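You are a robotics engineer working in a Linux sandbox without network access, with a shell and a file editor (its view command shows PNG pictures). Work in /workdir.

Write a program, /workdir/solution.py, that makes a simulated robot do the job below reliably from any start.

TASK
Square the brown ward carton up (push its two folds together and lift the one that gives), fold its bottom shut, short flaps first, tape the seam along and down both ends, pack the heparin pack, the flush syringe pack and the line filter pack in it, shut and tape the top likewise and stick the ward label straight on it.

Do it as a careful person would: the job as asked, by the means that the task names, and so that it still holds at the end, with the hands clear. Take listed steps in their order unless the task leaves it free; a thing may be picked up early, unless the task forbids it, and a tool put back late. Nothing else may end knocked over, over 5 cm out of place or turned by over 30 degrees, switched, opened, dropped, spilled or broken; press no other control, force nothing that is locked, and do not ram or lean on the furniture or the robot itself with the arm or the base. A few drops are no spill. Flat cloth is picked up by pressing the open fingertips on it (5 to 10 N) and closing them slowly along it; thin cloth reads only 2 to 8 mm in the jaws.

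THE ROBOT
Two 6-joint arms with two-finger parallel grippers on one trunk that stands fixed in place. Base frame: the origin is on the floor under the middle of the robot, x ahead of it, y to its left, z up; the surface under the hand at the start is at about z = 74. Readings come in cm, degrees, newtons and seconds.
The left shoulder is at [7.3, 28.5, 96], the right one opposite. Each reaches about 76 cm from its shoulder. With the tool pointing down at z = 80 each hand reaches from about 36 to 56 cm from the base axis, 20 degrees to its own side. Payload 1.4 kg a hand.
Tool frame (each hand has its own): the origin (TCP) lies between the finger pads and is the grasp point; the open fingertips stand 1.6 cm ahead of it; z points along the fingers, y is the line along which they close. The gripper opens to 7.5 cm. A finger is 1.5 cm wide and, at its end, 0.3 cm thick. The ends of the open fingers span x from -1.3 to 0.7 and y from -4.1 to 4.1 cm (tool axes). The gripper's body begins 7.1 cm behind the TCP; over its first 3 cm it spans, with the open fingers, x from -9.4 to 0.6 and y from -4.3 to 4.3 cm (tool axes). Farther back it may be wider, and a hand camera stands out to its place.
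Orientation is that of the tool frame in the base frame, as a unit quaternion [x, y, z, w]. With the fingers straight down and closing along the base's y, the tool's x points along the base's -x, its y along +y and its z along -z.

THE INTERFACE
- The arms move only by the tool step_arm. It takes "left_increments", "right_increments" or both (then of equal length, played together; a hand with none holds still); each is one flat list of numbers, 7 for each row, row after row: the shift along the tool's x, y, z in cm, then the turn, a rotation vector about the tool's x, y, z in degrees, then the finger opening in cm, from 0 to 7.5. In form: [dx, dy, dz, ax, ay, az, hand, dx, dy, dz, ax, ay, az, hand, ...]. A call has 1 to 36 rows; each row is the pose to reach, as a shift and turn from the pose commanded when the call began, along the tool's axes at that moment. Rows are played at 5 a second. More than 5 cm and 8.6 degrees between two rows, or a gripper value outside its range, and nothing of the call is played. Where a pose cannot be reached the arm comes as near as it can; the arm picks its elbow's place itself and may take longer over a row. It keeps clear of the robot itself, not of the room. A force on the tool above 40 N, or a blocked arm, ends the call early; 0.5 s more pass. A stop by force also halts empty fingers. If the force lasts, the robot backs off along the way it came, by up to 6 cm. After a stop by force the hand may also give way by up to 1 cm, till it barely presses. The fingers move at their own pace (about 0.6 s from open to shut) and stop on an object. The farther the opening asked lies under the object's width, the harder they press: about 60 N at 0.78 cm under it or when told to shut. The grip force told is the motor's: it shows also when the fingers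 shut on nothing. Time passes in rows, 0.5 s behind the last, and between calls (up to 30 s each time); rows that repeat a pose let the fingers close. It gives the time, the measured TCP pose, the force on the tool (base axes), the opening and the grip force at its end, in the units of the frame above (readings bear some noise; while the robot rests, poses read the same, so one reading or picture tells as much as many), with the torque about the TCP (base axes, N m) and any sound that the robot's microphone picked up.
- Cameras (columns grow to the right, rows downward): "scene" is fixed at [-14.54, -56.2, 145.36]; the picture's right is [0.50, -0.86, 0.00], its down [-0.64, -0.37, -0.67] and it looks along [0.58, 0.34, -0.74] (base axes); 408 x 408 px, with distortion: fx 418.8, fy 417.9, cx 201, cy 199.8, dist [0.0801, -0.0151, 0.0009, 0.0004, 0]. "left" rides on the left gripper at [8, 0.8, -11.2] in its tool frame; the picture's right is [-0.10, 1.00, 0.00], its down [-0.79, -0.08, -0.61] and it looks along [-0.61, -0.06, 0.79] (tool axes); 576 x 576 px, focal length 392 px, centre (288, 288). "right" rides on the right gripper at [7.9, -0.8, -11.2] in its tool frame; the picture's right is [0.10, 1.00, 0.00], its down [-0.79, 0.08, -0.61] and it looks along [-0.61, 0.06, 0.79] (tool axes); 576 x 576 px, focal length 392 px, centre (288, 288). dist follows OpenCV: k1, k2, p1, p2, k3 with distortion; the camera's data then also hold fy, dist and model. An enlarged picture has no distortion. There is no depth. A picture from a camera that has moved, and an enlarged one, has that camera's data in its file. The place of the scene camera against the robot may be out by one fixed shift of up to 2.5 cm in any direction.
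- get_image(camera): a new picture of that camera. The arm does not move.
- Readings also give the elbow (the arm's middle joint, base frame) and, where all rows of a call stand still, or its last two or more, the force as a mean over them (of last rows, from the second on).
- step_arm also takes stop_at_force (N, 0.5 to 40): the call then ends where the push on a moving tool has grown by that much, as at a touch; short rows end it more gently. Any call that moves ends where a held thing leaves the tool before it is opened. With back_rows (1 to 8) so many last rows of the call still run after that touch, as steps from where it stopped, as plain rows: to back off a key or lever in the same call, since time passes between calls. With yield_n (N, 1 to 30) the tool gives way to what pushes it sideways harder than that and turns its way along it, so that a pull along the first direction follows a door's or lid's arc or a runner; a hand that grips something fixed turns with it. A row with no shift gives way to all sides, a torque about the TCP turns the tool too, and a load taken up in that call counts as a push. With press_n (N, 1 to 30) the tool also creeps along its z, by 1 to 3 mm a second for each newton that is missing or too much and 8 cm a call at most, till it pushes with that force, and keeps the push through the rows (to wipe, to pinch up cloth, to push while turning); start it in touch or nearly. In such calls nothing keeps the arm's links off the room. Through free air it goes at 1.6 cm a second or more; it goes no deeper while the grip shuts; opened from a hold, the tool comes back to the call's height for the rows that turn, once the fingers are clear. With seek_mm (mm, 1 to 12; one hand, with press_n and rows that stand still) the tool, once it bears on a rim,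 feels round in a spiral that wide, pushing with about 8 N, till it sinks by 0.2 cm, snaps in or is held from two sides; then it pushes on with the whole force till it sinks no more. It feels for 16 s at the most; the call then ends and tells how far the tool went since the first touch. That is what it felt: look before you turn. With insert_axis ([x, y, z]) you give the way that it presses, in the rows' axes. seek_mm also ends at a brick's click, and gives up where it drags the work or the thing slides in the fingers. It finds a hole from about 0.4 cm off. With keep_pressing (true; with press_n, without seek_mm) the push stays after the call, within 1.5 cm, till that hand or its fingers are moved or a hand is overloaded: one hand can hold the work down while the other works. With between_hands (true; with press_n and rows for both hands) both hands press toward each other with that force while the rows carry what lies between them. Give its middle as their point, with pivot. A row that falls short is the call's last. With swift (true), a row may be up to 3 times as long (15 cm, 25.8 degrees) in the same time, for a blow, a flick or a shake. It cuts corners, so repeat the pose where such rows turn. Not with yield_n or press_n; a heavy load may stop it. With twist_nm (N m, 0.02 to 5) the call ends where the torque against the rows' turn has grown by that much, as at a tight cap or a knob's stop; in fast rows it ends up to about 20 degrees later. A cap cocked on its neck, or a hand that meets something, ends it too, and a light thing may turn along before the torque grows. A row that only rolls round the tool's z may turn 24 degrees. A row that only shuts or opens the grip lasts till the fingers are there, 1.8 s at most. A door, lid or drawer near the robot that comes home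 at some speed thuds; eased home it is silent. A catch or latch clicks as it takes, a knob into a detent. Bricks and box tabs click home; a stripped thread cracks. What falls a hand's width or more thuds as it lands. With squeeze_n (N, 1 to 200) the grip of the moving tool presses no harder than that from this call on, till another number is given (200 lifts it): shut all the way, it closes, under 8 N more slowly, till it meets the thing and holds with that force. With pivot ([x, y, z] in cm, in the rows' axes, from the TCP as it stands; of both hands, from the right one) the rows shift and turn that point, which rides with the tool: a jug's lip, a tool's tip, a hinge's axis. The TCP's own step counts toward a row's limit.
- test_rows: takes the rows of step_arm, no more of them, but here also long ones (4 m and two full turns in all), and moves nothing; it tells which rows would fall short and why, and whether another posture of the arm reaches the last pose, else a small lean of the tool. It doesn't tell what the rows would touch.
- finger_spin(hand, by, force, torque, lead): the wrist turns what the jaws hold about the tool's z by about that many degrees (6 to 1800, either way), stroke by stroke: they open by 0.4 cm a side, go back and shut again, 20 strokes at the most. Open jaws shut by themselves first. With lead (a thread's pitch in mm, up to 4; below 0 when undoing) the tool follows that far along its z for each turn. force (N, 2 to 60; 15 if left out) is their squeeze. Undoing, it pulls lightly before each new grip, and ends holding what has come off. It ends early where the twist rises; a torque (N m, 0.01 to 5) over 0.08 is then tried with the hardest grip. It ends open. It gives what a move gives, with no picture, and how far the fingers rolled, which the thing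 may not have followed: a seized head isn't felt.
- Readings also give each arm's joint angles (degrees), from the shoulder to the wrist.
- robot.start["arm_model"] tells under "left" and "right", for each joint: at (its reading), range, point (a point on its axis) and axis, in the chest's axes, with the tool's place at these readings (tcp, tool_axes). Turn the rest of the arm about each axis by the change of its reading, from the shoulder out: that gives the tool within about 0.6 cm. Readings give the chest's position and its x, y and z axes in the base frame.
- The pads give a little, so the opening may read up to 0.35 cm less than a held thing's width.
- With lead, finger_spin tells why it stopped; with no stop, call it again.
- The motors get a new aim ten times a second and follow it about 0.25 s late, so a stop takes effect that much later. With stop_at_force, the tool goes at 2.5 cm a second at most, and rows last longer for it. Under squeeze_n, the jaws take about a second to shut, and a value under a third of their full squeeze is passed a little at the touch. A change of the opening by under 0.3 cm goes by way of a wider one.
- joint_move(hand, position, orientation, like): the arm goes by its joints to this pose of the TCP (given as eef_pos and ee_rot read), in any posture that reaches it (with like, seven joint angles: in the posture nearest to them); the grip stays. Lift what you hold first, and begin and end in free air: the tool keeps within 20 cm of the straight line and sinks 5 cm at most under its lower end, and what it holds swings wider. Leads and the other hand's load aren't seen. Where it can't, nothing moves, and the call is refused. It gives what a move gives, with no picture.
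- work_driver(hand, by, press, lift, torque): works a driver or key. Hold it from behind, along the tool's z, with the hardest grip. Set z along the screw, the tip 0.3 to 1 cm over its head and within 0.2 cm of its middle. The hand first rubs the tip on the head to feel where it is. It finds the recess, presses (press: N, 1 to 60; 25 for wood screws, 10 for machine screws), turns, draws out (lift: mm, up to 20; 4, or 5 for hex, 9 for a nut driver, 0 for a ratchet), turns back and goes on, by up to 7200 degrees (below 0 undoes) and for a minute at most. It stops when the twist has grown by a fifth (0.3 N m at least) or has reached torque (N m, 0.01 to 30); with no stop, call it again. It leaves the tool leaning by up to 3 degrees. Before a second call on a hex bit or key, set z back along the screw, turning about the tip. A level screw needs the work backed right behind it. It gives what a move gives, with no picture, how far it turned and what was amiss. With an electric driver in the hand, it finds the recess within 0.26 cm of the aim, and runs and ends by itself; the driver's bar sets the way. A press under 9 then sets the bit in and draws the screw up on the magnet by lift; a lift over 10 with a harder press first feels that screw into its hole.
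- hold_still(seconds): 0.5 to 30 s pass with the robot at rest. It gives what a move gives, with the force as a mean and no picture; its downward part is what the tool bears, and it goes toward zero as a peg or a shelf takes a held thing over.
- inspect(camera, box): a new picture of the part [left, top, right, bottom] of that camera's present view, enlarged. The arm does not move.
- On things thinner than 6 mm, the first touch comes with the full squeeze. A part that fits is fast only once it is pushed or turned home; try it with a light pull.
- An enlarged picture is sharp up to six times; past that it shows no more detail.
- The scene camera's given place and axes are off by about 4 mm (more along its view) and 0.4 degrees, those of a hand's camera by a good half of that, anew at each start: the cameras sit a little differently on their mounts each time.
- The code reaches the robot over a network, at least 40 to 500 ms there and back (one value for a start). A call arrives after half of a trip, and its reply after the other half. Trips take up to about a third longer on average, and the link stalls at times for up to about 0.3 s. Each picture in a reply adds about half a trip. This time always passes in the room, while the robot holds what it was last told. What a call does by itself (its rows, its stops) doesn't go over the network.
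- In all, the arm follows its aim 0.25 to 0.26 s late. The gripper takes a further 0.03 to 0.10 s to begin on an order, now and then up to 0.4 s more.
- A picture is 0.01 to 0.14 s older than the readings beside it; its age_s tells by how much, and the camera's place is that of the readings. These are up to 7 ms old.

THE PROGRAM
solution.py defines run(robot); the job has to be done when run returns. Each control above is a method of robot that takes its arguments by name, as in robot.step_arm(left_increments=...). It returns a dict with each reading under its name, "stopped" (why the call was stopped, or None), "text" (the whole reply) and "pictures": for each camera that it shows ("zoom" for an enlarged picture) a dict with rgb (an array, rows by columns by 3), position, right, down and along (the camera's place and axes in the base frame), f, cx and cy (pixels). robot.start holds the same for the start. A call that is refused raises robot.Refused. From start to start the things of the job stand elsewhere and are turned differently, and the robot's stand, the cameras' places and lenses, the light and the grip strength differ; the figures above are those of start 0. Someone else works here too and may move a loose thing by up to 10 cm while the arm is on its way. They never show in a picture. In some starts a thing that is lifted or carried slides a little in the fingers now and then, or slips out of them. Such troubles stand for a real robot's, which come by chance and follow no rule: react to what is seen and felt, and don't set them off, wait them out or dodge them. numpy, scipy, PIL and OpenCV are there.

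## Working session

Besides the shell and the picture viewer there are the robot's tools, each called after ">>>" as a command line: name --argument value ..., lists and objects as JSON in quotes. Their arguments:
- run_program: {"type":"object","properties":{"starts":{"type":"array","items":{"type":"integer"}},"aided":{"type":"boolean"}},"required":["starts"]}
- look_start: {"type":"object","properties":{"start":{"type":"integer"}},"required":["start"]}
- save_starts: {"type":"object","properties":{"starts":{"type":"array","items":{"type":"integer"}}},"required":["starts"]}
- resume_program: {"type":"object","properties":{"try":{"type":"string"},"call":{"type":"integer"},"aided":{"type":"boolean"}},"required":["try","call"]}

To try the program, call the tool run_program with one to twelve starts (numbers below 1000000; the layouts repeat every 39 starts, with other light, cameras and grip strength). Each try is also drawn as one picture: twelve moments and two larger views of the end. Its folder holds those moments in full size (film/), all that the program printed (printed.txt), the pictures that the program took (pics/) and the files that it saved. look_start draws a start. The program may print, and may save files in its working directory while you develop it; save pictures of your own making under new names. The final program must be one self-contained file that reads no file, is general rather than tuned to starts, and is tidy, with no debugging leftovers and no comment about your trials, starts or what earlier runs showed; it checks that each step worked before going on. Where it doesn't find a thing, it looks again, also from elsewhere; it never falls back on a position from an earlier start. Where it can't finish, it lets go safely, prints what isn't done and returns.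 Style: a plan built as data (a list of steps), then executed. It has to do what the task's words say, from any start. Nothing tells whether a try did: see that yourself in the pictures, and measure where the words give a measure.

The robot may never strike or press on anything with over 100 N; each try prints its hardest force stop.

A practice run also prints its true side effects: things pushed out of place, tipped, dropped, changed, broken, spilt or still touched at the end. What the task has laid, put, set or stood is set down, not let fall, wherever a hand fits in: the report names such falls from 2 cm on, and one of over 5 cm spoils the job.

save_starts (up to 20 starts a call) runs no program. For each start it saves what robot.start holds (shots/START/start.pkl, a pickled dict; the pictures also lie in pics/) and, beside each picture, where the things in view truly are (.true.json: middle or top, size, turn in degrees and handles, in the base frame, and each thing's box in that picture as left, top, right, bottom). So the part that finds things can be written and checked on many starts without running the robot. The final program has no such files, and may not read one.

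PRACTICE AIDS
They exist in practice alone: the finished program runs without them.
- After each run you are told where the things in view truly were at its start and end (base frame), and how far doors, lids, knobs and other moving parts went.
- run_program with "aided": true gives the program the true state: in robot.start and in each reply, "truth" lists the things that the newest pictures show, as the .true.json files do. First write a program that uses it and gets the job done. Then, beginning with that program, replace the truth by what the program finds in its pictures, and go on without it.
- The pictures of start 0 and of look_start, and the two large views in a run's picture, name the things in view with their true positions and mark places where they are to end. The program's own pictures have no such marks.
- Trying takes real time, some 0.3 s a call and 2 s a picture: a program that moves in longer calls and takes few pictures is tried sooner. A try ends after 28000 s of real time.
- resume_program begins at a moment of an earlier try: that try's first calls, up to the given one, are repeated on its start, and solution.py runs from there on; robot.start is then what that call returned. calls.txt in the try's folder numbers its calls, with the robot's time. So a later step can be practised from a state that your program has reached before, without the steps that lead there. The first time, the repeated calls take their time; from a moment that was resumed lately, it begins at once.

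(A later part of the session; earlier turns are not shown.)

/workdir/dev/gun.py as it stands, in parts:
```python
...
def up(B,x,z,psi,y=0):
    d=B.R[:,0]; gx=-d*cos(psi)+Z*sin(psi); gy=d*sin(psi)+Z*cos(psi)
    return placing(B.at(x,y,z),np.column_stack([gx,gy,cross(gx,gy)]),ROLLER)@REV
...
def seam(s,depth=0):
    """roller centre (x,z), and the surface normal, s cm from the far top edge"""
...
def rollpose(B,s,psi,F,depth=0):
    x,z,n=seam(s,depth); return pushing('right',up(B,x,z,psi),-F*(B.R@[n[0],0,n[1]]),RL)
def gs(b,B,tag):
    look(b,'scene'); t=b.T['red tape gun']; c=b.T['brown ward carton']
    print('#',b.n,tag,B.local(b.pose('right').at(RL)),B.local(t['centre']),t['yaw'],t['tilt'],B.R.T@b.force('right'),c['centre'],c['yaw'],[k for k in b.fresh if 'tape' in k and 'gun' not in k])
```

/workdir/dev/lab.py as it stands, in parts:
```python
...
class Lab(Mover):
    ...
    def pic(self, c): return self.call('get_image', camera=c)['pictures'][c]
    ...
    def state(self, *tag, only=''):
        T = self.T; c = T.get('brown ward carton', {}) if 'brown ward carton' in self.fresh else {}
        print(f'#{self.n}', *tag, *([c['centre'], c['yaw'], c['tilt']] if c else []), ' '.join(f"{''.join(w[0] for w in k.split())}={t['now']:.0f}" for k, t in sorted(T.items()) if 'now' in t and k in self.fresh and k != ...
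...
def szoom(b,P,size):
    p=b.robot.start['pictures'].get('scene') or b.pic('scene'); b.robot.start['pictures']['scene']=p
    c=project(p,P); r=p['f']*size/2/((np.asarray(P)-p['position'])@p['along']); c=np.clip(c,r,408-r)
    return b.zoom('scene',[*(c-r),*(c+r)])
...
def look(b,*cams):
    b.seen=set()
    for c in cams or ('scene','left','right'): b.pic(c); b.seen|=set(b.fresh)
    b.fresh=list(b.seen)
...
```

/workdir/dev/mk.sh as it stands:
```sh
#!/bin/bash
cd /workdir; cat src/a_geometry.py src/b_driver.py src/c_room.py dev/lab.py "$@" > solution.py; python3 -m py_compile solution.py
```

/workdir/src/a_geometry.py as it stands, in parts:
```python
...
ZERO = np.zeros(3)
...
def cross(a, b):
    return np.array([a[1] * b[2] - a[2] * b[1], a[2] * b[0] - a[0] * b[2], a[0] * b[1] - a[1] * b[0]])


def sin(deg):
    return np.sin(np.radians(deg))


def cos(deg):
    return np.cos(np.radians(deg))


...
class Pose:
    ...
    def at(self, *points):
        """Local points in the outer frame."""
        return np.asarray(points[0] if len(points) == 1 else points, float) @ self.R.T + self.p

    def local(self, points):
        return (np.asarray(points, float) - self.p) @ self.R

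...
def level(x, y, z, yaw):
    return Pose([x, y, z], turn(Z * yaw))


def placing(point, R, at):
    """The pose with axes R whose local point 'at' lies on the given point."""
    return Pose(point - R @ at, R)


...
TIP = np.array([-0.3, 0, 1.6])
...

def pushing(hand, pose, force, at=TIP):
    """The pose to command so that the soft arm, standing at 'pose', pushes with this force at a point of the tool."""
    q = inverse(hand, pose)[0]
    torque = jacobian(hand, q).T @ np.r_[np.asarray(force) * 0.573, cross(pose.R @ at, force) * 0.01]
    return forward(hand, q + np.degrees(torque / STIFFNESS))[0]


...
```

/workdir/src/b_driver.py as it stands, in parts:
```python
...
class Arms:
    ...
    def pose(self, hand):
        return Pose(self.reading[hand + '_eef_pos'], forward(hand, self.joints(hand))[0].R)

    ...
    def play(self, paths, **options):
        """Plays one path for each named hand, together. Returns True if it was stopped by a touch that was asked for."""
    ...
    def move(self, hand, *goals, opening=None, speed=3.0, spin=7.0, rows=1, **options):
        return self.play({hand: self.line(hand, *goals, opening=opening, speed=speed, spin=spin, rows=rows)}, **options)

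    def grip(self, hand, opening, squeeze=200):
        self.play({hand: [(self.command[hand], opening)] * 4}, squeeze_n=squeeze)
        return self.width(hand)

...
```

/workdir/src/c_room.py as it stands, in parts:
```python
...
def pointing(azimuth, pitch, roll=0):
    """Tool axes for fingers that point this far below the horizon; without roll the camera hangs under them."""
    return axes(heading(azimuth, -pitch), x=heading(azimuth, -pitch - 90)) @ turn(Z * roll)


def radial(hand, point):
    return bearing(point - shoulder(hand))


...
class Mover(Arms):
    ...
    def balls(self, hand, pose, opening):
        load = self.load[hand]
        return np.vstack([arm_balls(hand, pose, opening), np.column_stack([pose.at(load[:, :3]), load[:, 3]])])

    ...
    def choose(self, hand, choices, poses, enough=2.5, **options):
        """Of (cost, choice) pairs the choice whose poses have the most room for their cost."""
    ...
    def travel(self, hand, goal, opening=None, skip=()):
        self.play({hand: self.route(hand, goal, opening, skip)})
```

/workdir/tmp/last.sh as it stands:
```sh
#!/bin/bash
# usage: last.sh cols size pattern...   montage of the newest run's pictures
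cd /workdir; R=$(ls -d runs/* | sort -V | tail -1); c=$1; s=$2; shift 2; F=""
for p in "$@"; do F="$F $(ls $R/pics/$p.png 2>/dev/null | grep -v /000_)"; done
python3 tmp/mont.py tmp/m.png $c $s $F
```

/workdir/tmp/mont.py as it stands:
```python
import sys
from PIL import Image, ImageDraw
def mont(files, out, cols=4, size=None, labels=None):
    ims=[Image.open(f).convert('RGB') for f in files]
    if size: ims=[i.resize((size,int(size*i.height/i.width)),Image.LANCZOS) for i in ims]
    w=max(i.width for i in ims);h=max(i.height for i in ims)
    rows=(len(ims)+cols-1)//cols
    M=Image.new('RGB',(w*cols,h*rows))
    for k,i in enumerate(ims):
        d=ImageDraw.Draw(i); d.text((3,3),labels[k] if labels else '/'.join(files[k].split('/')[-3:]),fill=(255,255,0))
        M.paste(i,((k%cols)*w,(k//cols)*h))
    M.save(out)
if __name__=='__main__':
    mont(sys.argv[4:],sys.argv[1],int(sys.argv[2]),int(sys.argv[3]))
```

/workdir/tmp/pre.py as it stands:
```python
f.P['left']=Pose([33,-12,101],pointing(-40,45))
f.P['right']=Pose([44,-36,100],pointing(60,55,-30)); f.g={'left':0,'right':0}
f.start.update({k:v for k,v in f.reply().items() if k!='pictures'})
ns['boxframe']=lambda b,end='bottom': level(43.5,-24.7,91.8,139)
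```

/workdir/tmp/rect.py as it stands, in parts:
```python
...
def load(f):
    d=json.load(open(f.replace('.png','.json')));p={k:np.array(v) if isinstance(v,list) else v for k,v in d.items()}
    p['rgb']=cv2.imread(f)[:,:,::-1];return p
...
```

>>> resume_program --try "040_start22" --call 228 --aided true

```text
start 22: the program ran to its end; ended at 455 s after 20 calls; force stops 0; side effects: wc box back bottom is still touched; wc box front bottom is still touched; wc gun is still touched; picture: runs/041_start22/film.png
truly, at the start (base frame, cm): brown ward carton middle [51.3, -27.7, 74.2], turned -133.0 degrees; heparin pack middle [60.4, -4.8, 76.1], turned -135.0 degrees; brown ward carton inside top [47.9, -24.5, 81.8], turned -133.0 degrees; flush syringe pack middle [67.6, -9.9, 75.8], turned -116.0 degrees; line filter pack middle [73.7, -28.7, 76.0], turned 63.0 degrees; ward label middle [79.2, -13.8, 81.5], turned -128.0 degrees; brown ward carton back bottom flap middle [34.4, -32.4, 75.1], turned to 0.0 degrees (shut 90.0, open 0.0); brown ward carton back wall middle [41.1, -38.7, 75.1], turned to 178.0 degrees (shut 90.0, open 0.0); brown ward carton front bottom flap middle [44.6, -21.5, 74.2], turned to 0.0 degrees (shut 90.0, open 0.0); brown ward carton left bottom flap middle [47.3, -19.2, 74.8], turned to 0.0 degrees (shut 90.0, open 0.0); red tape gun middle [26.2, -54.9, 76.9], turned -41.0 degrees; brown ward carton back top flap middle [47.7, -44.9, 75.1], turned to 0.0 degrees (shut 90.0, open 0.0); brown ward carton left wall middle [53.7, -25.2, 74.8], turned to 2.0 degrees (shut 90.0, open 0.0); brown ward carton front top flap middle [58.0, -34.0, 74.2], turned to 0.0 degrees (shut 90.0, open 0.0); brown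 ward carton left top flap middle [60.1, -31.1, 74.8], turned to 0.0 degrees (shut 90.0, open 0.0)
truly, at the end (base frame, cm): brown ward carton middle [36.9, -29.8, 86.9], turned -49.0 degrees; brown ward carton inside top [42.8, -24.8, 91.6], turned -49.0 degrees; line filter pack middle [73.7, -28.7, 76.0], turned 63.0 degrees; ward label middle [79.2, -13.8, 81.5], turned -128.0 degrees; brown ward carton left bottom flap middle [38.0, -19.4, 91.8], turned to 90.1 degrees (shut 90.0, open 0.0); brown ward carton left wall middle [35.6, -16.4, 86.9], turned to 88.7 degrees (shut 90.0, open 0.0); red tape gun middle [40.9, -26.5, 108.8], turned -71.0 degrees; brown ward carton front bottom flap middle [39.8, -27.3, 92.2], turned to 90.3 degrees (shut 90.0, open 0.0); brown ward carton back bottom flap middle [45.9, -22.5, 92.2], turned to 90.3 degrees (shut 90.0, open 0.0); brown ward carton back wall middle [48.8, -20.1, 86.9], turned to 91.3 degrees (shut 90.0, open 0.0); brown ward carton left top flap middle [35.6, -16.4, 78.1], turned to -1.1 degrees (shut 90.0, open 0.0); brown ward carton right bottom flap middle [47.7, -30.5, 91.8], turned to 90.2 degrees (shut 90.0, open 0.0); brown ward carton front top flap middle [37.0, -29.7, 77.8], turned to 1.2 degrees (shut 90.0, open 0.0); brown ward carton right wall middle [50.2, -33.4, 86.9], turned to 88.7 degrees (shut 90.0, open 0.0); brown ward carton right top flap middle [50.1, -33.4, 78.1], turned to 0.5 degrees (shut 90.0, open 0.0)
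truly, parts that move: brown ward carton back bottom flap turns from 90 (shut) to 0 (open) degrees: 0 at the start, 0 to 90.3 on the way, 90.3 at the end; brown ward carton back wall turns from 90 (shut) to 0 (open) degrees: 178 at the start, 90.7 to 178 on the way, 91.3 at the end; brown ward carton front bottom flap turns from 90 (shut) to 0 (open) degrees: 0 at the start, 0 to 90.3 on the way, 90.3 at the end; brown ward carton left bottom flap turns from 90 (shut) to 0 (open) degrees: 0 at the start, 0 to 90.1 on the way, 90.1 at the end; brown ward carton back top flap turns from 90 (shut) to 0 (open) degrees: 0 at the start, 0 to 0 on the way, 0 at the end; brown ward carton left wall turns from 90 (shut) to 0 (open) degrees: 2 at the start, 2 to 89.3 on the way, 88.7 at the end; brown ward carton front top flap turns from 90 (shut) to 0 (open) degrees: 0 at the start, 0 to 1.5 on the way, 1.2 at the end; brown ward carton left top flap turns from 90 (shut) to 0 (open) degrees: 0 at the start, -1.2 to 0 on the way, -1.1 at the end
# 2 near [-15.99  -0.15  -4.49] [-20.83   0.02   9.4 ] -92.0 88 [ 3.56  0.75 -5.7 ] [36.9, -29.8, 86.9] -49.0 []
# 4 touch [-13.12  -0.13  -4.77] [-18.15   0.21   9.1 ] -100.0 88 [-3.07  0.28 -3.7 ] [36.9, -29.8, 86.9] -49.0 []
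# 7 press [-11.54   0.15  -4.78] [-17.59   0.39   8.9 ] -136.0 87 [-5.62 -0.48 -3.11] [36.9, -29.8, 86.9] -49.0 []
  ! 8 ['heard: rip, rip']
# 9 up [-11.52   0.26   0.34] [-17.46   0.54  14.2 ] -122.0 88 [-2.74  0.66 -5.1 ] [36.9, -29.8, 86.9] -49.0 []
  ! 10 ['heard: rip']
# 11 corner [-10.56   1.13   1.28] [-9.79  1.29 16.3 ] -58.0 87 [-3.86  0.44  0.9 ] [36.9, -29.8, 86.9] -49.0 []
  ! 12 ['heard: rip, rip']
# 13 top [-3.25  0.05  1.57] [-2.51  0.66 16.7 ] -52.0 88 [-0.76  0.8   4.4 ] [36.9, -29.8, 86.9] -49.0 []
# 18 lift [1.32 3.43 2.19] [ 0.04  2.68 17.  ] -71.0 83 [ 0.84  1.12 -5.1 ] [36.9, -29.8, 86.9] -49.0 []
```

```bash
cd /workdir; tmp/last.sh 4 420 '*_zoom' '*_left'
```

```text
(no output)
```

View /workdir/tmp/m.png

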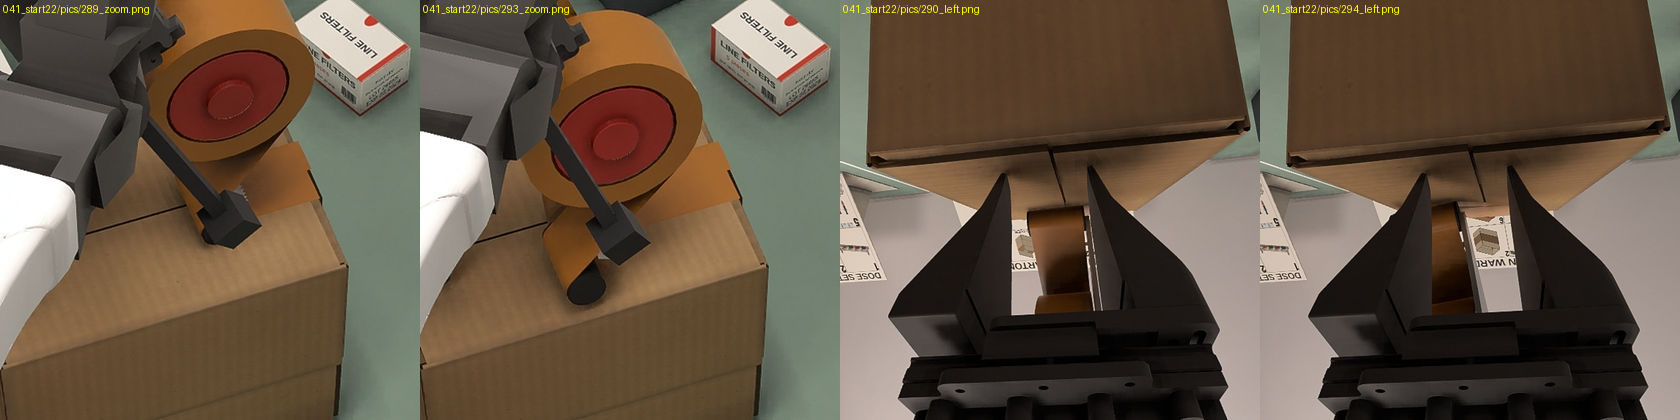

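```bash
cd /workdir; cat >> dev/gun.py <<'E'
GUN=np.array([[*REV.local([x,y,z]),1.5] for z in (-1.5,1.5) for x,y in [(14,-4.8),(12,-3.3),(10,-2),(-1,-2)]+[(3.8+4*cos(a),.8+4*sin(a)) for a in range(0,360,40)]]+[[*REV.local([x,-1.75,0]),1.7] for x in (-8,-11,-14)])
def aside(b,B,gunposes):
    b.load['right']=GUN; oth=np.vstack([b.balls('right',p,2) for p in gunposes])
    ch=[(abs(p-50)*.02+abs(ro)*.005+abs(x-3)*.1,(pointing(radial('left',B.p)+a,p,ro),x,a,p,ro)) for a in range(-60,1,10) for p in (30,40,50,60) for ro in range(-60,61,20) for x in (0,3,6)]
    ps=lambda c:[placing(B.at(c[1],-5.6,.6),c[0],TIP)]
    c,room,why=b.choose('left',ch,ps,opening=0,skip=('carton',),other=oth,enough=1); print(c[1:],round(room,1),why)
    return ps(c)[0]
E
cat > dev/t2.py <<'E'
def trial(b):
    b.opening['left']=3.8; b.opening['right']=0
    B=level(42.95,-24.77,91.8,131); b.command['right']=rollpose(B,12,-70,6)
    R=pointing(130.05+180,45); b.command['left']=pushing('left',placing(level(42.95,-24.77,91.8,130.05).at(6.5,0,.7),R,TIP),-Z*20)
    b.play({'right':[(rollpose(B,s,-70,6),0) for s in np.arange(12,15.1,.5)]})
    PSI=lambda s:np.interp(s,[15,22,26.2,33],[-70,-55,-30,-30])
    P=aside(b,B,[up(B,*seam(s)[:2],PSI(s)) for s in (15,19,23,26,29,32)])
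    b.move('left',placing(B.at(8.5,0,2),R,TIP),rows=5); gs(b,B,'let go'); b.state()
    b.move('left',placing(B.at(13,-6,3),R,TIP),P+Z*2,opening=0); b.move('left',P,speed=1); b.move('left',pushing('left',P,-Z*20),rows=5); gs(b,B,'held'); print(B.local(b.pose('left').at(TIP)))
    b.play({'right':[(rollpose(B,s,PSI(s),6),0) for s in np.arange(15,24.1,.5)]}); gs(b,B,'end'); szoom(b,B.at(5,0,0),30)
    b.play({'right':[(rollpose(B,s,PSI(s),6),0) for s in np.arange(24,27.1,.15)]}); gs(b,B,'corner')
    b.play({'right':[(rollpose(B,s,PSI(s),6),0) for s in np.arange(27,32.6,.4)]}); gs(b,B,'down'); szoom(b,B.at(11,0,-2),24)
    for psi in (-45,-60,-75,-90):
        b.move('right',rollpose(B,32.5,psi,6),spin=3); gs(b,B,psi); szoom(b,B.at(11,0,-2),24)
    b.move('right',up(B,18,-5,-80),speed=.6); gs(b,B,'off'); szoom(b,B.at(11,0,-2),24)
E
dev/mk.sh dev/gun.py dev/t2.py; PRE="$(cat tmp/pre.py)
B=level(42.95,-24.77,91.8,131);f.P['right']=rollpose(B,12,-70,6); f.P['left']=pushing('left',placing(B.at(6.5,0,.7),pointing(310,45),TIP),-Z*20)" python3 dev/dry.py 22 v | cut -c1-150 | grep -v '^#\|red tape'
```

```text
(3, -30, 40, -20) 0.7 arm
[ 7.18 -6.71 -4.45]
dry run clean 30 calls
```

>>> resume_program --try "041_start22" --call 240 --aided true

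```text
start 22: the program ran to its end; ended at 493 s after 31 calls; force stops 0; side effects: wc box back bottom is still touched; wc gun is still touched; picture: runs/042_start22/film.png
truly, at the start (base frame, cm): brown ward carton middle [51.3, -27.7, 74.2], turned -133.0 degrees; heparin pack middle [60.4, -4.8, 76.1], turned -135.0 degrees; brown ward carton inside top [47.9, -24.5, 81.8], turned -133.0 degrees; flush syringe pack middle [67.6, -9.9, 75.8], turned -116.0 degrees; line filter pack middle [73.7, -28.7, 76.0], turned 63.0 degrees; ward label middle [79.2, -13.8, 81.5], turned -128.0 degrees; brown ward carton back bottom flap middle [34.4, -32.4, 75.1], turned to 0.0 degrees (shut 90.0, open 0.0); brown ward carton back wall middle [41.1, -38.7, 75.1], turned to 178.0 degrees (shut 90.0, open 0.0); brown ward carton front bottom flap middle [44.6, -21.5, 74.2], turned to 0.0 degrees (shut 90.0, open 0.0); brown ward carton left bottom flap middle [47.3, -19.2, 74.8], turned to 0.0 degrees (shut 90.0, open 0.0); red tape gun middle [26.2, -54.9, 76.9], turned -41.0 degrees; brown ward carton back top flap middle [47.7, -44.9, 75.1], turned to 0.0 degrees (shut 90.0, open 0.0); brown ward carton left wall middle [53.7, -25.2, 74.8], turned to 2.0 degrees (shut 90.0, open 0.0); brown ward carton front top flap middle [58.0, -34.0, 74.2], turned to 0.0 degrees (shut 90.0, open 0.0); brown ward carton left top flap middle [60.1, -31.1, 74.8], turned to 0.0 degrees (shut 90.0, open 0.0)
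truly, at the end (base frame, cm): brown ward carton middle [37.1, -29.6, 86.9], turned -49.0 degrees; brown ward carton inside top [42.9, -24.6, 91.6], turned -49.0 degrees; flush syringe pack middle [67.6, -9.9, 75.8], turned -116.0 degrees; line filter pack middle [73.7, -28.7, 76.0], turned 63.0 degrees; ward label middle [79.2, -13.8, 81.5], turned -128.0 degrees; brown ward carton left bottom flap middle [38.2, -19.2, 91.8], turned to 90.1 degrees (shut 90.0, open 0.0); brown ward carton back bottom flap middle [46.1, -22.4, 92.2], turned to 90.3 degrees (shut 90.0, open 0.0); red tape gun middle [38.1, -18.5, 108.0], turned -42.0 degrees; brown ward carton back wall middle [49.0, -19.9, 86.9], turned to 91.3 degrees (shut 90.0, open 0.0); brown ward carton left wall middle [35.8, -16.3, 86.9], turned to 88.7 degrees (shut 90.0, open 0.0); brown ward carton front bottom flap middle [40.0, -27.1, 92.2], turned to 90.3 degrees (shut 90.0, open 0.0); brown ward carton right bottom flap middle [47.9, -30.3, 91.8], turned to 90.0 degrees (shut 90.0, open 0.0); brown ward carton left top flap middle [35.8, -16.2, 78.1], turned to -1.0 degrees (shut 90.0, open 0.0); brown ward carton right wall middle [50.3, -33.3, 86.9], turned to 88.7 degrees (shut 90.0, open 0.0); brown ward carton front top flap middle [37.1, -29.7, 77.8], turned to -0.5 degrees (shut 90.0, open 0.0); label feeder middle [81.2, -15.4, 77.7], turned -128.0 degrees
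truly, parts that move: brown ward carton back bottom flap turns from 90 (shut) to 0 (open) degrees: 0 at the start, 0 to 90.3 on the way, 90.3 at the end; brown ward carton back wall turns from 90 (shut) to 0 (open) degrees: 178 at the start, 91.3 to 178 on the way, 91.3 at the end; brown ward carton front bottom flap turns from 90 (shut) to 0 (open) degrees: 0 at the start, 0 to 90.3 on the way, 90.3 at the end; brown ward carton left bottom flap turns from 90 (shut) to 0 (open) degrees: 0 at the start, 0 to 90.1 on the way, 90.1 at the end; brown ward carton back top flap turns from 90 (shut) to 0 (open) degrees: 0 at the start, 0 to 0 on the way, 0 at the end; brown ward carton left wall turns from 90 (shut) to 0 (open) degrees: 2 at the start, 2 to 88.7 on the way, 88.7 at the end; brown ward carton front top flap turns from 90 (shut) to 0 (open) degrees: 0 at the start, -1.1 to 1.2 on the way, -0.5 at the end; brown ward carton left top flap turns from 90 (shut) to 0 (open) degrees: 0 at the start, -1.1 to 0 on the way, -1 at the end
  ! 1 ['heard: rip']
(3, -30, 40, -20) 0.7 arm
# 3 let go [-0.35  0.08  1.55] [ 0.46  0.73 16.6 ] -52.0 89 [-1.5   0.11  4.5 ] [37.0, -29.8, 86.9] -49.0 []
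#3 [37.0, -29.8, 86.9] -49.0 90 bbf=90 fbf=90 ftf=1 lbf=90 ltf=-1 lw=89 rbf=90 rw=89
# 7 held [-0.27  0.08  1.53] [ 0.54  0.66 16.6 ] -52.0 89 [-0.98  0.85  4.1 ] [36.9, -29.8, 86.9] -49.0 []
[ 3.43 -5.64  0.4 ]
  ! 8 ['heard: rip, rip, rip']
# 9 end [9.01 0.24 0.74] [16.26  0.77 14.  ] -51.0 88 [-0.45 -0.67  2.8 ] [36.9, -29.8, 86.9] -49.0 []
# 13 corner [8.17 1.27 0.88] [19.5   1.14 11.  ] -52.0 88 [-0.32  0.54 -3.6 ] [36.9, -29.8, 86.9] -49.0 []
# 15 down [5.15 2.82 0.05] [18.4  1.7  7.8] -55.0 83 [ 0.72 -0.09  6.2 ] [36.9, -29.8, 86.9] -49.0 []
# 18 -45 [2.7  3.24 0.19] [13.82  2.23 10.8 ] -57.0 84 [0.06 0.22 6.7 ] [36.9, -29.8, 86.9] -49.0 []
# 21 -60 [0.83 1.4  0.43] [ 8.76  1.59 13.6 ] -56.0 88 [0.12 1.36 8.4 ] [37.0, -29.7, 86.9] -49.0 []
  ! 23 ['heard: snap, rip']
# 24 -75 [ 0.16 -3.08  0.86] [ 4.51 -0.41 15.7 ] -45.0 96 [0.95 1.56 7.8 ] [37.2, -29.6, 86.9] -49.0 []
# 27 -90 [-1.55 -6.23  1.12] [-0.31 -2.45 16.5 ] -31.0 100 [0.59 1.74 8.6 ] [37.2, -29.6, 86.9] -49.0 []
# 30 off [ 5.99 -3.88  0.75] [ 7.91 -0.45 16.2 ] -42.0 100 [-8.5  -0.03  8.9 ] [37.1, -29.6, 86.9] -49.0 []
```

```bash
cd /workdir; tmp/last.sh 4 400 '*_zoom'
```

```text
(no output)
```

View /workdir/tmp/m.png

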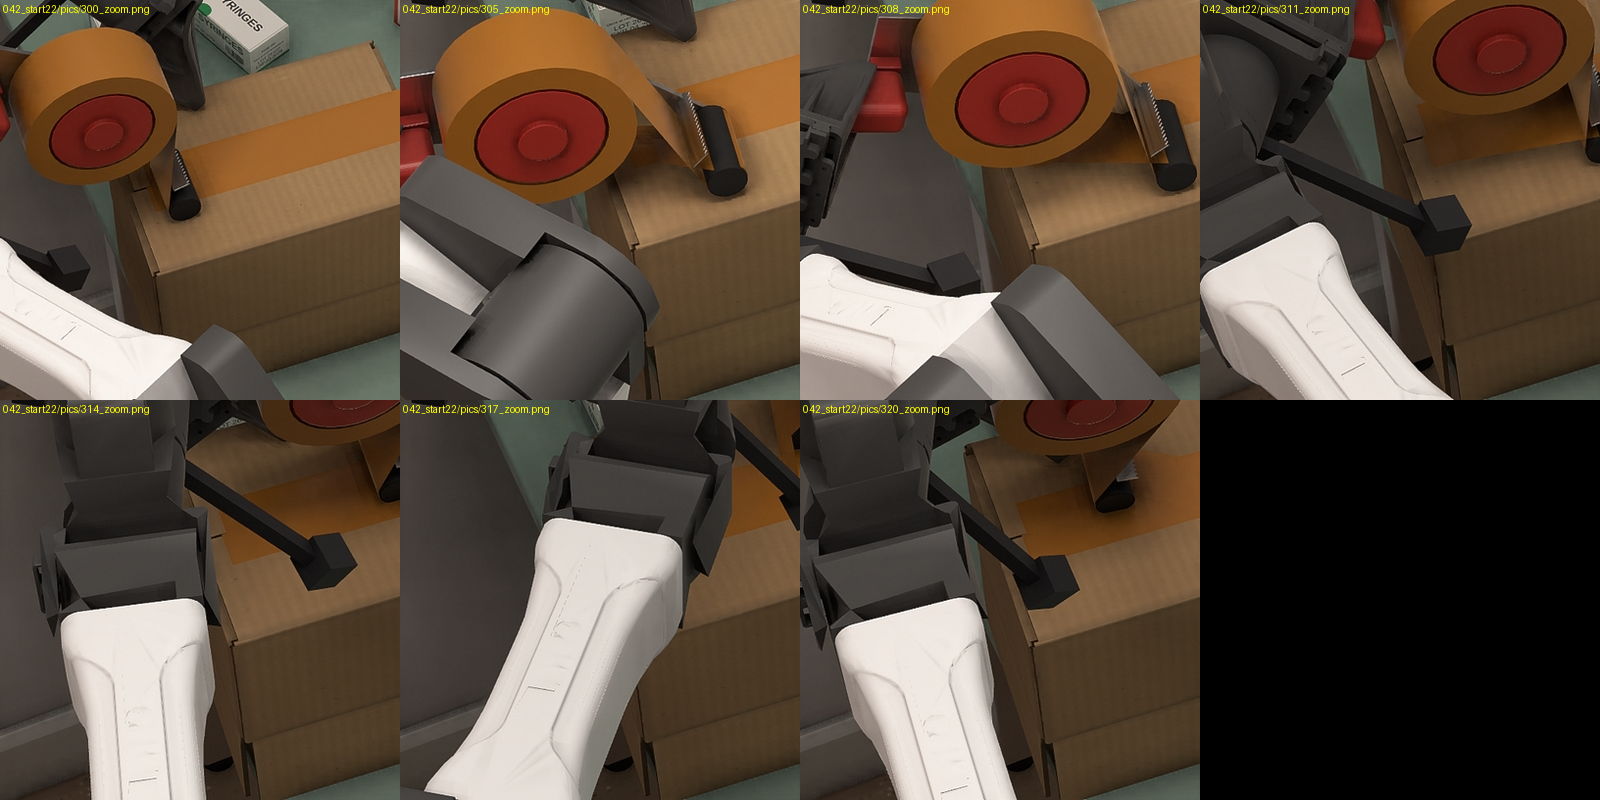

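```bash
cd /workdir; cat > dev/t3.py <<'E'
def trial(b):
    b.opening['left']=0; b.opening['right']=0
    B=level(42.95,-24.77,91.8,131); b.command['right']=rollpose(B,15,-70,6)
    def rp(x,z,psi,fx,fz): return pushing('right',up(B,x,z,psi),B.R@[fx,0,fz],RL)
    b.move('right',rp(1.9,1.78,-68,3.5,-5),rp(6,1.78,-55,3.5,-5),rp(10.5,1.78,-45,3.5,-5),speed=.5); gs(b,B,'end')
    b.move('right',rp(14.2,1.6,-35,3.5,0),speed=.3); gs(b,B,'past')
    b.move('right',rp(14,-1,-30,2.5,-2.5),speed=.3); gs(b,B,'below'); szoom(b,B.at(11,0,-2),24)
    b.move('right',rp(12.4,-1.2,-30,-5,-2),speed=.3); gs(b,B,'wall')
    b.move('right',rp(12.4,-5.5,-30,-5,-3.5),speed=.4); gs(b,B,'down'); szoom(b,B.at(11,0,-2),24)
    for psi in (-45,-60,-75,-90):
        b.move('right',rp(12.4,-5.5,psi,-5,-2),spin=3); gs(b,B,psi)
        if 'snap' in b.reading['text']: break
    szoom(b,B.at(11,0,-2),24)
    b.move('right',up(B,18,-6,psi),speed=.6); gs(b,B,'off'); szoom(b,B.at(11,0,-2),24)
    b.move('right',up(B,18,6,-60),up(B,-5,6,-80),speed=2); gs(b,B,'away')
    b.move('left',b.pose('left')+(Z*3+B.R[:,0]*22),speed=1.5); b.pic('left'); szoom(b,B.at(5,0,0),34); look(b); b.state()
E
dev/mk.sh dev/gun.py dev/t3.py; sed -n 245,249p runs/042_start22/calls.txt
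```

```text
245 458.3 s step_arm
246 460.1 s step_arm
247 460.3 s get_image
248 465.1 s step_arm
249 465.4 s get_image
```

>>> resume_program --try "042_start22" --call 246 --aided true

```text
start 22: the program ran to its end; ended at 513 s after 34 calls; force stops 0; side effects: wc gun is still touched; picture: runs/043_start22/film.png
truly, at the start (base frame, cm): brown ward carton middle [51.3, -27.7, 74.2], turned -133.0 degrees; heparin pack middle [60.4, -4.8, 76.1], turned -135.0 degrees; brown ward carton inside top [47.9, -24.5, 81.8], turned -133.0 degrees; flush syringe pack middle [67.6, -9.9, 75.8], turned -116.0 degrees; line filter pack middle [73.7, -28.7, 76.0], turned 63.0 degrees; ward label middle [79.2, -13.8, 81.5], turned -128.0 degrees; brown ward carton back bottom flap middle [34.4, -32.4, 75.1], turned to 0.0 degrees (shut 90.0, open 0.0); brown ward carton back wall middle [41.1, -38.7, 75.1], turned to 178.0 degrees (shut 90.0, open 0.0); brown ward carton front bottom flap middle [44.6, -21.5, 74.2], turned to 0.0 degrees (shut 90.0, open 0.0); brown ward carton left bottom flap middle [47.3, -19.2, 74.8], turned to 0.0 degrees (shut 90.0, open 0.0); red tape gun middle [26.2, -54.9, 76.9], turned -41.0 degrees; brown ward carton back top flap middle [47.7, -44.9, 75.1], turned to 0.0 degrees (shut 90.0, open 0.0); brown ward carton left wall middle [53.7, -25.2, 74.8], turned to 2.0 degrees (shut 90.0, open 0.0); brown ward carton front top flap middle [58.0, -34.0, 74.2], turned to 0.0 degrees (shut 90.0, open 0.0); brown ward carton left top flap middle [60.1, -31.1, 74.8], turned to 0.0 degrees (shut 90.0, open 0.0)
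truly, at the end (base frame, cm): brown ward carton middle [43.1, -35.1, 86.9], turned -40.0 degrees; heparin pack middle [60.4, -4.8, 76.1], turned -135.0 degrees; brown ward carton inside top [48.0, -29.2, 91.6], turned -40.0 degrees; flush syringe pack middle [67.6, -9.9, 75.8], turned -116.0 degrees; line filter pack middle [73.7, -28.7, 76.0], turned 63.0 degrees; ward label middle [79.2, -13.8, 81.5], turned -128.0 degrees; red tape gun middle [47.0, -31.3, 112.0], turned -65.0 degrees; brown ward carton front bottom flap middle [45.5, -32.2, 92.2], turned to 90.2 degrees (shut 90.0, open 0.0); brown ward carton back bottom flap middle [50.7, -26.4, 92.2], turned to 90.3 degrees (shut 90.0, open 0.0); brown ward carton left bottom flap middle [42.4, -24.6, 91.8], turned to 90.0 degrees (shut 90.0, open 0.0); brown ward carton left wall middle [39.5, -22.1, 86.9], turned to 88.7 degrees (shut 90.0, open 0.0); brown ward carton back wall middle [53.2, -23.5, 86.9], turned to 91.3 degrees (shut 90.0, open 0.0); brown ward carton left top flap middle [39.5, -22.1, 78.2], turned to -1.0 degrees (shut 90.0, open 0.0); brown ward carton front top flap middle [43.1, -35.0, 77.8], turned to 1.2 degrees (shut 90.0, open 0.0); brown ward carton back top flap middle [53.1, -23.6, 77.8], turned to 1.1 degrees (shut 90.0, open 0.0)
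truly, parts that move: brown ward carton back bottom flap turns from 90 (shut) to 0 (open) degrees: 0 at the start, 0 to 90.3 on the way, 90.3 at the end; brown ward carton back wall turns from 90 (shut) to 0 (open) degrees: 178 at the start, 91.3 to 178 on the way, 91.3 at the end; brown ward carton front bottom flap turns from 90 (shut) to 0 (open) degrees: 0 at the start, 0 to 90.3 on the way, 90.2 at the end; brown ward carton left bottom flap turns from 90 (shut) to 0 (open) degrees: 0 at the start, 0 to 90.1 on the way, 90 at the end; brown ward carton back top flap turns from 90 (shut) to 0 (open) degrees: 0 at the start, 0 to 1.1 on the way, 1.1 at the end; brown ward carton left wall turns from 90 (shut) to 0 (open) degrees: 2 at the start, 2 to 88.7 on the way, 88.7 at the end; brown ward carton front top flap turns from 90 (shut) to 0 (open) degrees: 0 at the start, 0 to 1.9 on the way, 1.2 at the end; brown ward carton left top flap turns from 90 (shut) to 0 (open) degrees: 0 at the start, -1.1 to 0 on the way, -1 at the end
  ! 1 ['heard: rip, rip, rip, rip, rip']
# 3 end [10.04 -1.22  0.84] [16.17  0.05 14.6 ] -47.0 90 [-1.34 -0.16  6.4 ] [36.9, -29.8, 86.9] -49.0 []
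  ! 4 ['heard: rip']
# 5 past [15.73 -2.02 -1.35] [23.23 -0.52 11.6 ] -45.0 91 [-0.31  0.4  -3.8 ] [37.0, -29.8, 86.9] -49.0 []
# 7 below [15.48 -2.28 -4.68] [23.74 -0.69  7.8 ] -45.0 91 [ 1.18  0.3  -4.1 ] [37.0, -29.8, 86.9] -49.0 []
  ! 10 ['heard: rip']
# 11 wall [12.12 -1.4  -3.69] [21.57 -0.14  8.3 ] -47.0 91 [ 7.22  1.14 -4.2 ] [38.2, -30.8, 86.9] -46.0 []
  ! 12 ['heard: rip']
# 13 down [11.52 -1.75 -7.41] [21.24 -0.51  4.4 ] -46.0 91 [ 7.45  0.95 -1.5 ] [38.8, -31.2, 86.9] -45.0 []
# 16 -45 [11.63 -1.4  -7.02] [18.25 -0.3   6.6 ] -46.0 90 [ 6.85 -0.66 -3.6 ] [38.7, -31.5, 86.9] -45.0 []
# 18 -60 [10.7  -0.3  -6.68] [14.25  0.13  7.9 ] -49.0 88 [ 7.45  0.95 -1.3 ] [40.0, -32.8, 86.9] -43.0 []
# 20 -75 [10.81 -1.67 -5.56] [10.61 -0.55  9.3 ] -43.0 91 [9.34 2.21 3.7 ] [41.2, -33.9, 86.9] -42.0 []
# 22 -90 [10.02 -2.65 -4.31] [ 6.4  -1.13 10.1 ] -25.0 93 [9.6  2.66 8.7 ] [43.2, -35.0, 86.9] -40.0 []
  ! 24 ['heard: snap']
# 25 off [16.49  0.92 -7.83] [11.69  1.3   6.4 ] -89.0 86 [ 0.36 -1.11 -3.4 ] [43.2, -35.0, 86.9] -40.0 []
# 28 away [-5.14  0.53  5.39] [-7.59  1.23 20.2 ] -65.0 87 [ 0.77  1.19 -5.5 ] [43.2, -35.0, 86.9] -40.0 []
#34 [43.1, -35.1, 86.9] -40.0 90 bbf=90 btf=1 fbf=90 ftf=1 lbf=90 ltf=-1 lw=89
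```

```bash
cd /workdir; tmp/last.sh 4 400 '*_zoom' '*_left'
```

```text
(no output)
```

View /workdir/tmp/m.png

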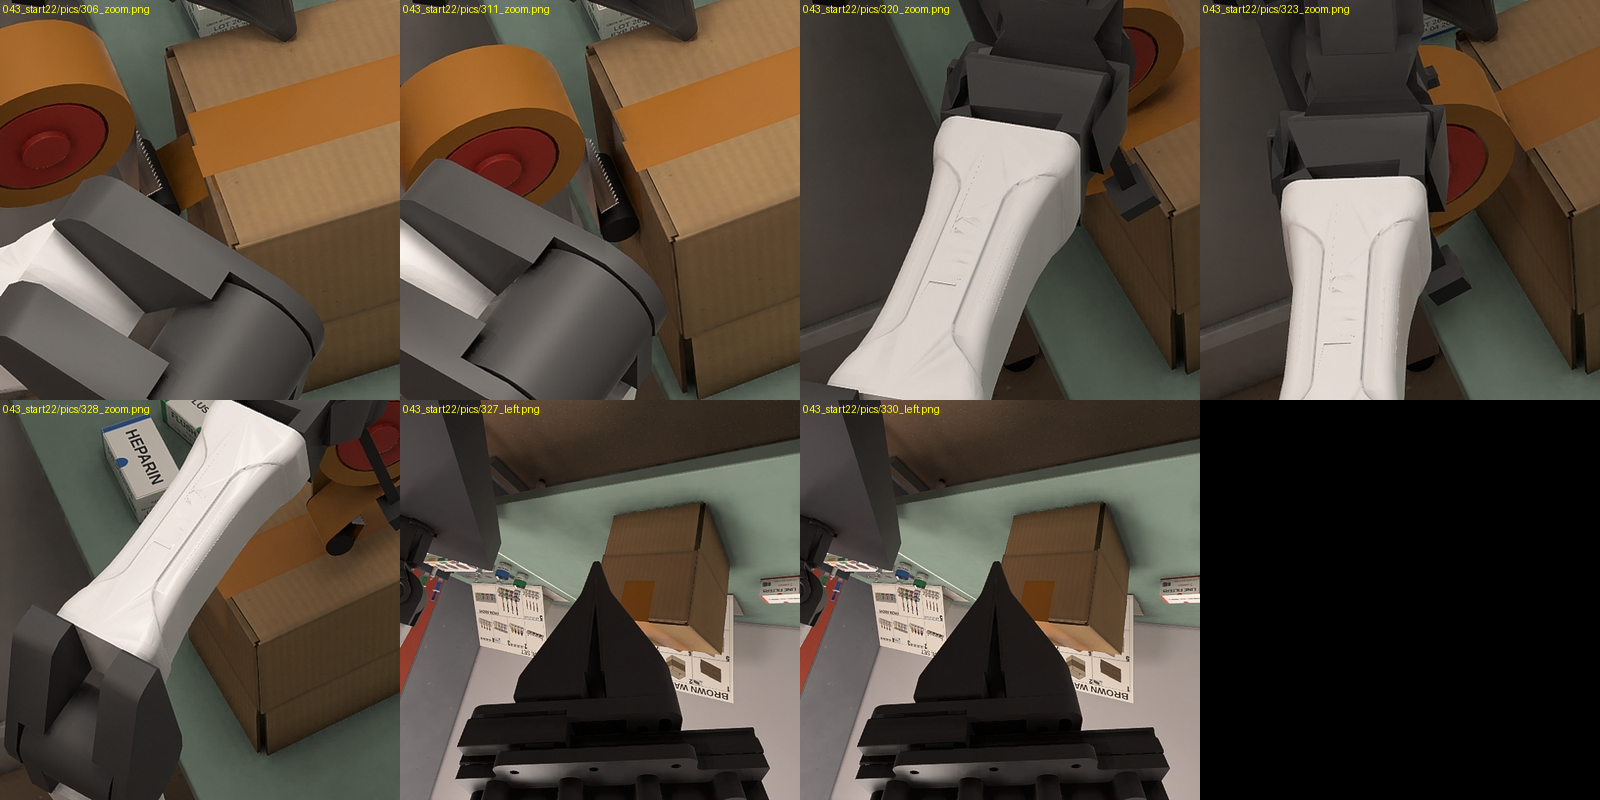

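```bash
cd /workdir; python3 - <<'E'
s=open('src/a_geometry.py').read()
s=s.replace('''def pushing(hand, pose, force, at=TIP):''','''def pushing(hand, pose, force, at=TIP, twist=ZERO):''')
s=s.replace("cross(pose.R @ at, force) * 0.01]","cross(pose.R @ at, force) * 0.01 + twist]")
open('src/a_geometry.py','w').write(s)
E
cat >> dev/gun.py <<'E'
COM=REV.local([2.5,-.5,0])
def gp(B,x,y,z,psi,fx,fz):
    P=up(B,x,z,psi,y); return pushing('right',P,B.R@[fx,0,fz]+Z*4.9,RL,cross(P.R@(COM-RL),Z*4.9)*.01)
def laygun(b):
    G=level(33,-52,77.1,28); b.things.pop('red tape gun',0)
    b.travel('right',G@REV+Z*8,skip=('carton',)); b.move('right',G@REV+Z*.3,speed=1); b.grip('right',4.5); b.load['right']=np.zeros((0,4)); b.move('right',b.command['right']+Z*12)
E
cat > dev/t4.py <<'E'
def trial(b):
    b.opening['left']=0; b.opening['right']=0
    B=level(42.95,-24.77,91.8,131); b.command['right']=rollpose(B,15,-70,6); o=np.zeros(3)
    def step(tag,x,z,psi,fx,fz,free=(1,1,0),speed=.5):
        b.move('right',gp(B,*(np.array([x,0,z])+o),psi,fx,fz),speed=speed,spin=3); gs(b,B,tag)
        o[:]+=.7*(np.array([x,0,z])-B.local(b.pose('right').at(RL)))*free
        return 'snap' in b.reading['text']
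    step('a',3,1.5,-65,2,-5); step('b',7,1.5,-55,2,-5); step('c',10.5,1.5,-45,2,-5)
    step('past',13.6,1,-38,2,0,(1,1,1),.3); step('below',13,-1,-35,.5,-1.5,(1,1,1),.3)
    step('wall',12.3,-1.5,-35,-3.5,-1.5,(0,1,1),.3); step('down',12.3,-5,-35,-3.5,-2,(0,1,1)); szoom(b,B.at(11,0,-2),24)
    for x,z,psi in ((13,-5,-50),(13.3,-5,-65),(13.6,-6,-65),(14.5,-6.5,-70),(15.5,-7,-75),(17,-7.5,-80),(18,-8,-90)):
        if step((x,z,psi),x,z,psi,0,0,(0,1,0)): break
    b.move('right',up(B,18,-5,-60),speed=.6); szoom(b,B.at(11,0,-2),24)
    b.move('right',up(B,18,6,-60),up(B,-5,6,-80),speed=2)
    b.move('left',b.pose('left')+(Z*3+B.R[:,0]*22),speed=1.5); b.pic('left'); b.load['right']=GUN; laygun(b); szoom(b,B.at(5,0,0),34); look(b); b.state()
E
dev/mk.sh dev/gun.py dev/t4.py; PRE="$(cat tmp/pre.py)
B=level(42.95,-24.77,91.8,131);f.P['right']=rollpose(B,15,-70,6); f.P['left']=placing(B.at(3,-5.6,.6),pointing(-86,40,-20),TIP)" python3 dev/dry.py 22 | grep -v 'red tape'
```

```text
call 33: l reach -9.5
```

>>> resume_program --try "042_start22" --call 246 --aided true

```text
start 22: the program ran to its end; ended at 528 s after 43 calls; force stops 0; side effects: none; picture: runs/044_start22/film.png
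truly, at the start (base frame, cm): brown ward carton middle [51.3, -27.7, 74.2], turned -133.0 degrees; heparin pack middle [60.4, -4.8, 76.1], turned -135.0 degrees; brown ward carton inside top [47.9, -24.5, 81.8], turned -133.0 degrees; flush syringe pack middle [67.6, -9.9, 75.8], turned -116.0 degrees; line filter pack middle [73.7, -28.7, 76.0], turned 63.0 degrees; ward label middle [79.2, -13.8, 81.5], turned -128.0 degrees; brown ward carton back bottom flap middle [34.4, -32.4, 75.1], turned to 0.0 degrees (shut 90.0, open 0.0); brown ward carton back wall middle [41.1, -38.7, 75.1], turned to 178.0 degrees (shut 90.0, open 0.0); brown ward carton front bottom flap middle [44.6, -21.5, 74.2], turned to 0.0 degrees (shut 90.0, open 0.0); brown ward carton left bottom flap middle [47.3, -19.2, 74.8], turned to 0.0 degrees (shut 90.0, open 0.0); red tape gun middle [26.2, -54.9, 76.9], turned -41.0 degrees; brown ward carton back top flap middle [47.7, -44.9, 75.1], turned to 0.0 degrees (shut 90.0, open 0.0); brown ward carton left wall middle [53.7, -25.2, 74.8], turned to 2.0 degrees (shut 90.0, open 0.0); brown ward carton front top flap middle [58.0, -34.0, 74.2], turned to 0.0 degrees (shut 90.0, open 0.0); brown ward carton left top flap middle [60.1, -31.1, 74.8], turned to 0.0 degrees (shut 90.0, open 0.0)
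truly, at the end (base frame, cm): brown ward carton middle [40.6, -30.5, 86.9], turned -43.0 degrees; heparin pack middle [60.4, -4.8, 76.1], turned -135.0 degrees; brown ward carton inside top [45.9, -24.9, 91.6], turned -43.0 degrees; flush syringe pack middle [67.6, -9.9, 75.8], turned -116.0 degrees; line filter pack middle [73.7, -28.7, 76.0], turned 63.0 degrees; ward label middle [79.2, -13.8, 81.5], turned -128.0 degrees; red tape gun middle [35.1, -52.7, 76.9], turned 32.0 degrees; brown ward carton left wall middle [37.9, -17.3, 86.9], turned to 88.7 degrees (shut 90.0, open 0.0); brown ward carton left bottom flap middle [40.6, -20.0, 91.8], turned to 90.0 degrees (shut 90.0, open 0.0); brown ward carton left top flap middle [37.8, -17.3, 78.2], turned to -1.0 degrees (shut 90.0, open 0.0); blue band vial middle [14.4, -75.2, 77.5], turned -165.0 degrees; brown ward carton front top flap middle [40.6, -30.5, 77.8], turned to -1.3 degrees (shut 90.0, open 0.0); yellow band vial middle [8.8, -69.6, 77.5], turned -105.0 degrees; green band vial middle [19.9, -80.7, 77.5], turned -125.0 degrees; brown ward carton front bottom flap middle [43.2, -27.7, 92.2], turned to 90.2 degrees (shut 90.0, open 0.0); brown ward carton back bottom flap middle [48.8, -22.3, 92.2], turned to 90.3 degrees (shut 90.0, open 0.0)
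truly, parts that move: brown ward carton back bottom flap turns from 90 (shut) to 0 (open) degrees: 0 at the start, 0 to 90.3 on the way, 90.3 at the end; brown ward carton back wall turns from 90 (shut) to 0 (open) degrees: 178 at the start, 91.3 to 178 on the way, 91.3 at the end; brown ward carton front bottom flap turns from 90 (shut) to 0 (open) degrees: 0 at the start, 0 to 90.3 on the way, 90.2 at the end; brown ward carton left bottom flap turns from 90 (shut) to 0 (open) degrees: 0 at the start, 0 to 90 on the way, 90 at the end; brown ward carton back top flap turns from 90 (shut) to 0 (open) degrees: 0 at the start, 0 to 3.2 on the way, 1.6 at the end; brown ward carton left wall turns from 90 (shut) to 0 (open) degrees: 2 at the start, 2 to 88.7 on the way, 88.7 at the end; brown ward carton front top flap turns from 90 (shut) to 0 (open) degrees: 0 at the start, -1.3 to 1.2 on the way, -1.3 at the end; brown ward carton left top flap turns from 90 (shut) to 0 (open) degrees: 0 at the start, -1.1 to 0 on the way, -1 at the end
  ! 1 ['heard: rip']
# 2 a [ 2.16 -1.14  1.64] [ 3.76  0.11 16.5 ] -48.0 90 [-1.77 -0.05  0.4 ] [36.9, -29.8, 86.9] -49.0 []
  ! 3 ['heard: rip, rip']
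# 4 b [ 6.86 -0.56  1.39] [10.87  0.82 15.8 ] -47.0 91 [-0.89 -0.42  1.9 ] [36.9, -29.8, 86.9] -49.0 []
  ! 5 ['heard: rip, rip']
# 6 c [10.43 -0.09  0.96] [16.87  1.17 14.6 ] -47.0 91 [-0.57  0.1   1.  ] [36.9, -29.8, 86.9] -49.0 []
  ! 7 ['heard: rip']
# 8 past [13.83 -0.34  0.05] [21.7   1.08 12.9 ] -47.0 92 [-0.02  0.28 -3.7 ] [36.9, -29.8, 86.9] -49.0 []
  ! 9 ['heard: rip']
# 10 below [13.52 -0.68 -1.19] [21.99  0.96 11.4 ] -45.0 93 [5.35 1.58 1.1 ] [37.2, -29.6, 86.9] -49.0 []
# 12 wall [11.66  0.03 -1.27] [20.68  1.43 11.  ] -46.0 93 [ 7.77 -0.66 -1.6 ] [38.6, -31.1, 86.9] -46.0 []
  ! 13 ['heard: rip']
# 14 down [10.99  0.13 -4.55] [20.26  1.4   7.6 ] -46.0 92 [ 5.92  0.56 -1.8 ] [39.4, -31.6, 86.9] -44.0 []
# 18 (13, -5, -50) [11.47  0.37 -4.81] [17.19  1.68  9.1 ] -47.0 91 [-0.12 -0.29 -5.3 ] [39.4, -31.7, 86.9] -44.0 []
# 20 (13.3, -5, -65) [11.87 -0.04 -4.82] [13.74  1.37  9.9 ] -46.0 91 [ 1.06  0.   -4.9 ] [39.4, -31.7, 86.9] -44.0 []
# 22 (13.6, -6, -65) [12.3  -0.15 -5.66] [14.03  1.25  9.1 ] -45.0 91 [ 1.28 -0.05 -1.9 ] [39.4, -31.7, 86.9] -44.0 []
# 24 (14.5, -6.5, -70) [13.37 -0.5  -6.02] [13.76  1.09  8.8 ] -43.0 92 [ 2.26  0.16 -3.5 ] [39.4, -31.7, 86.9] -44.0 []
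# 26 (15.5, -7, -75) [14.44 -0.49 -6.14] [13.54  1.15  8.6 ] -39.0 93 [ 3.   -0.36 -3.8 ] [39.4, -31.7, 86.9] -44.0 []
# 28 (17, -7.5, -80) [15.89 -0.45 -6.4 ] [13.67  1.3   8.2 ] -34.0 94 [2.73 0.55 1.7 ] [39.4, -31.7, 86.9] -44.0 []
# 30 (18, -8, -90) [17.78 -1.47 -5.42] [13.02  0.54  8.5 ] 12.0 97 [5.97 0.77 6.3 ] [39.4, -31.7, 86.9] -44.0 []
  ! 33 ['heard: snap']
#43 [40.6, -30.5, 86.9] -43.0 90 bbf=90 fbf=90 ftf=-1 lbf=90 ltf=-1 lw=89
```

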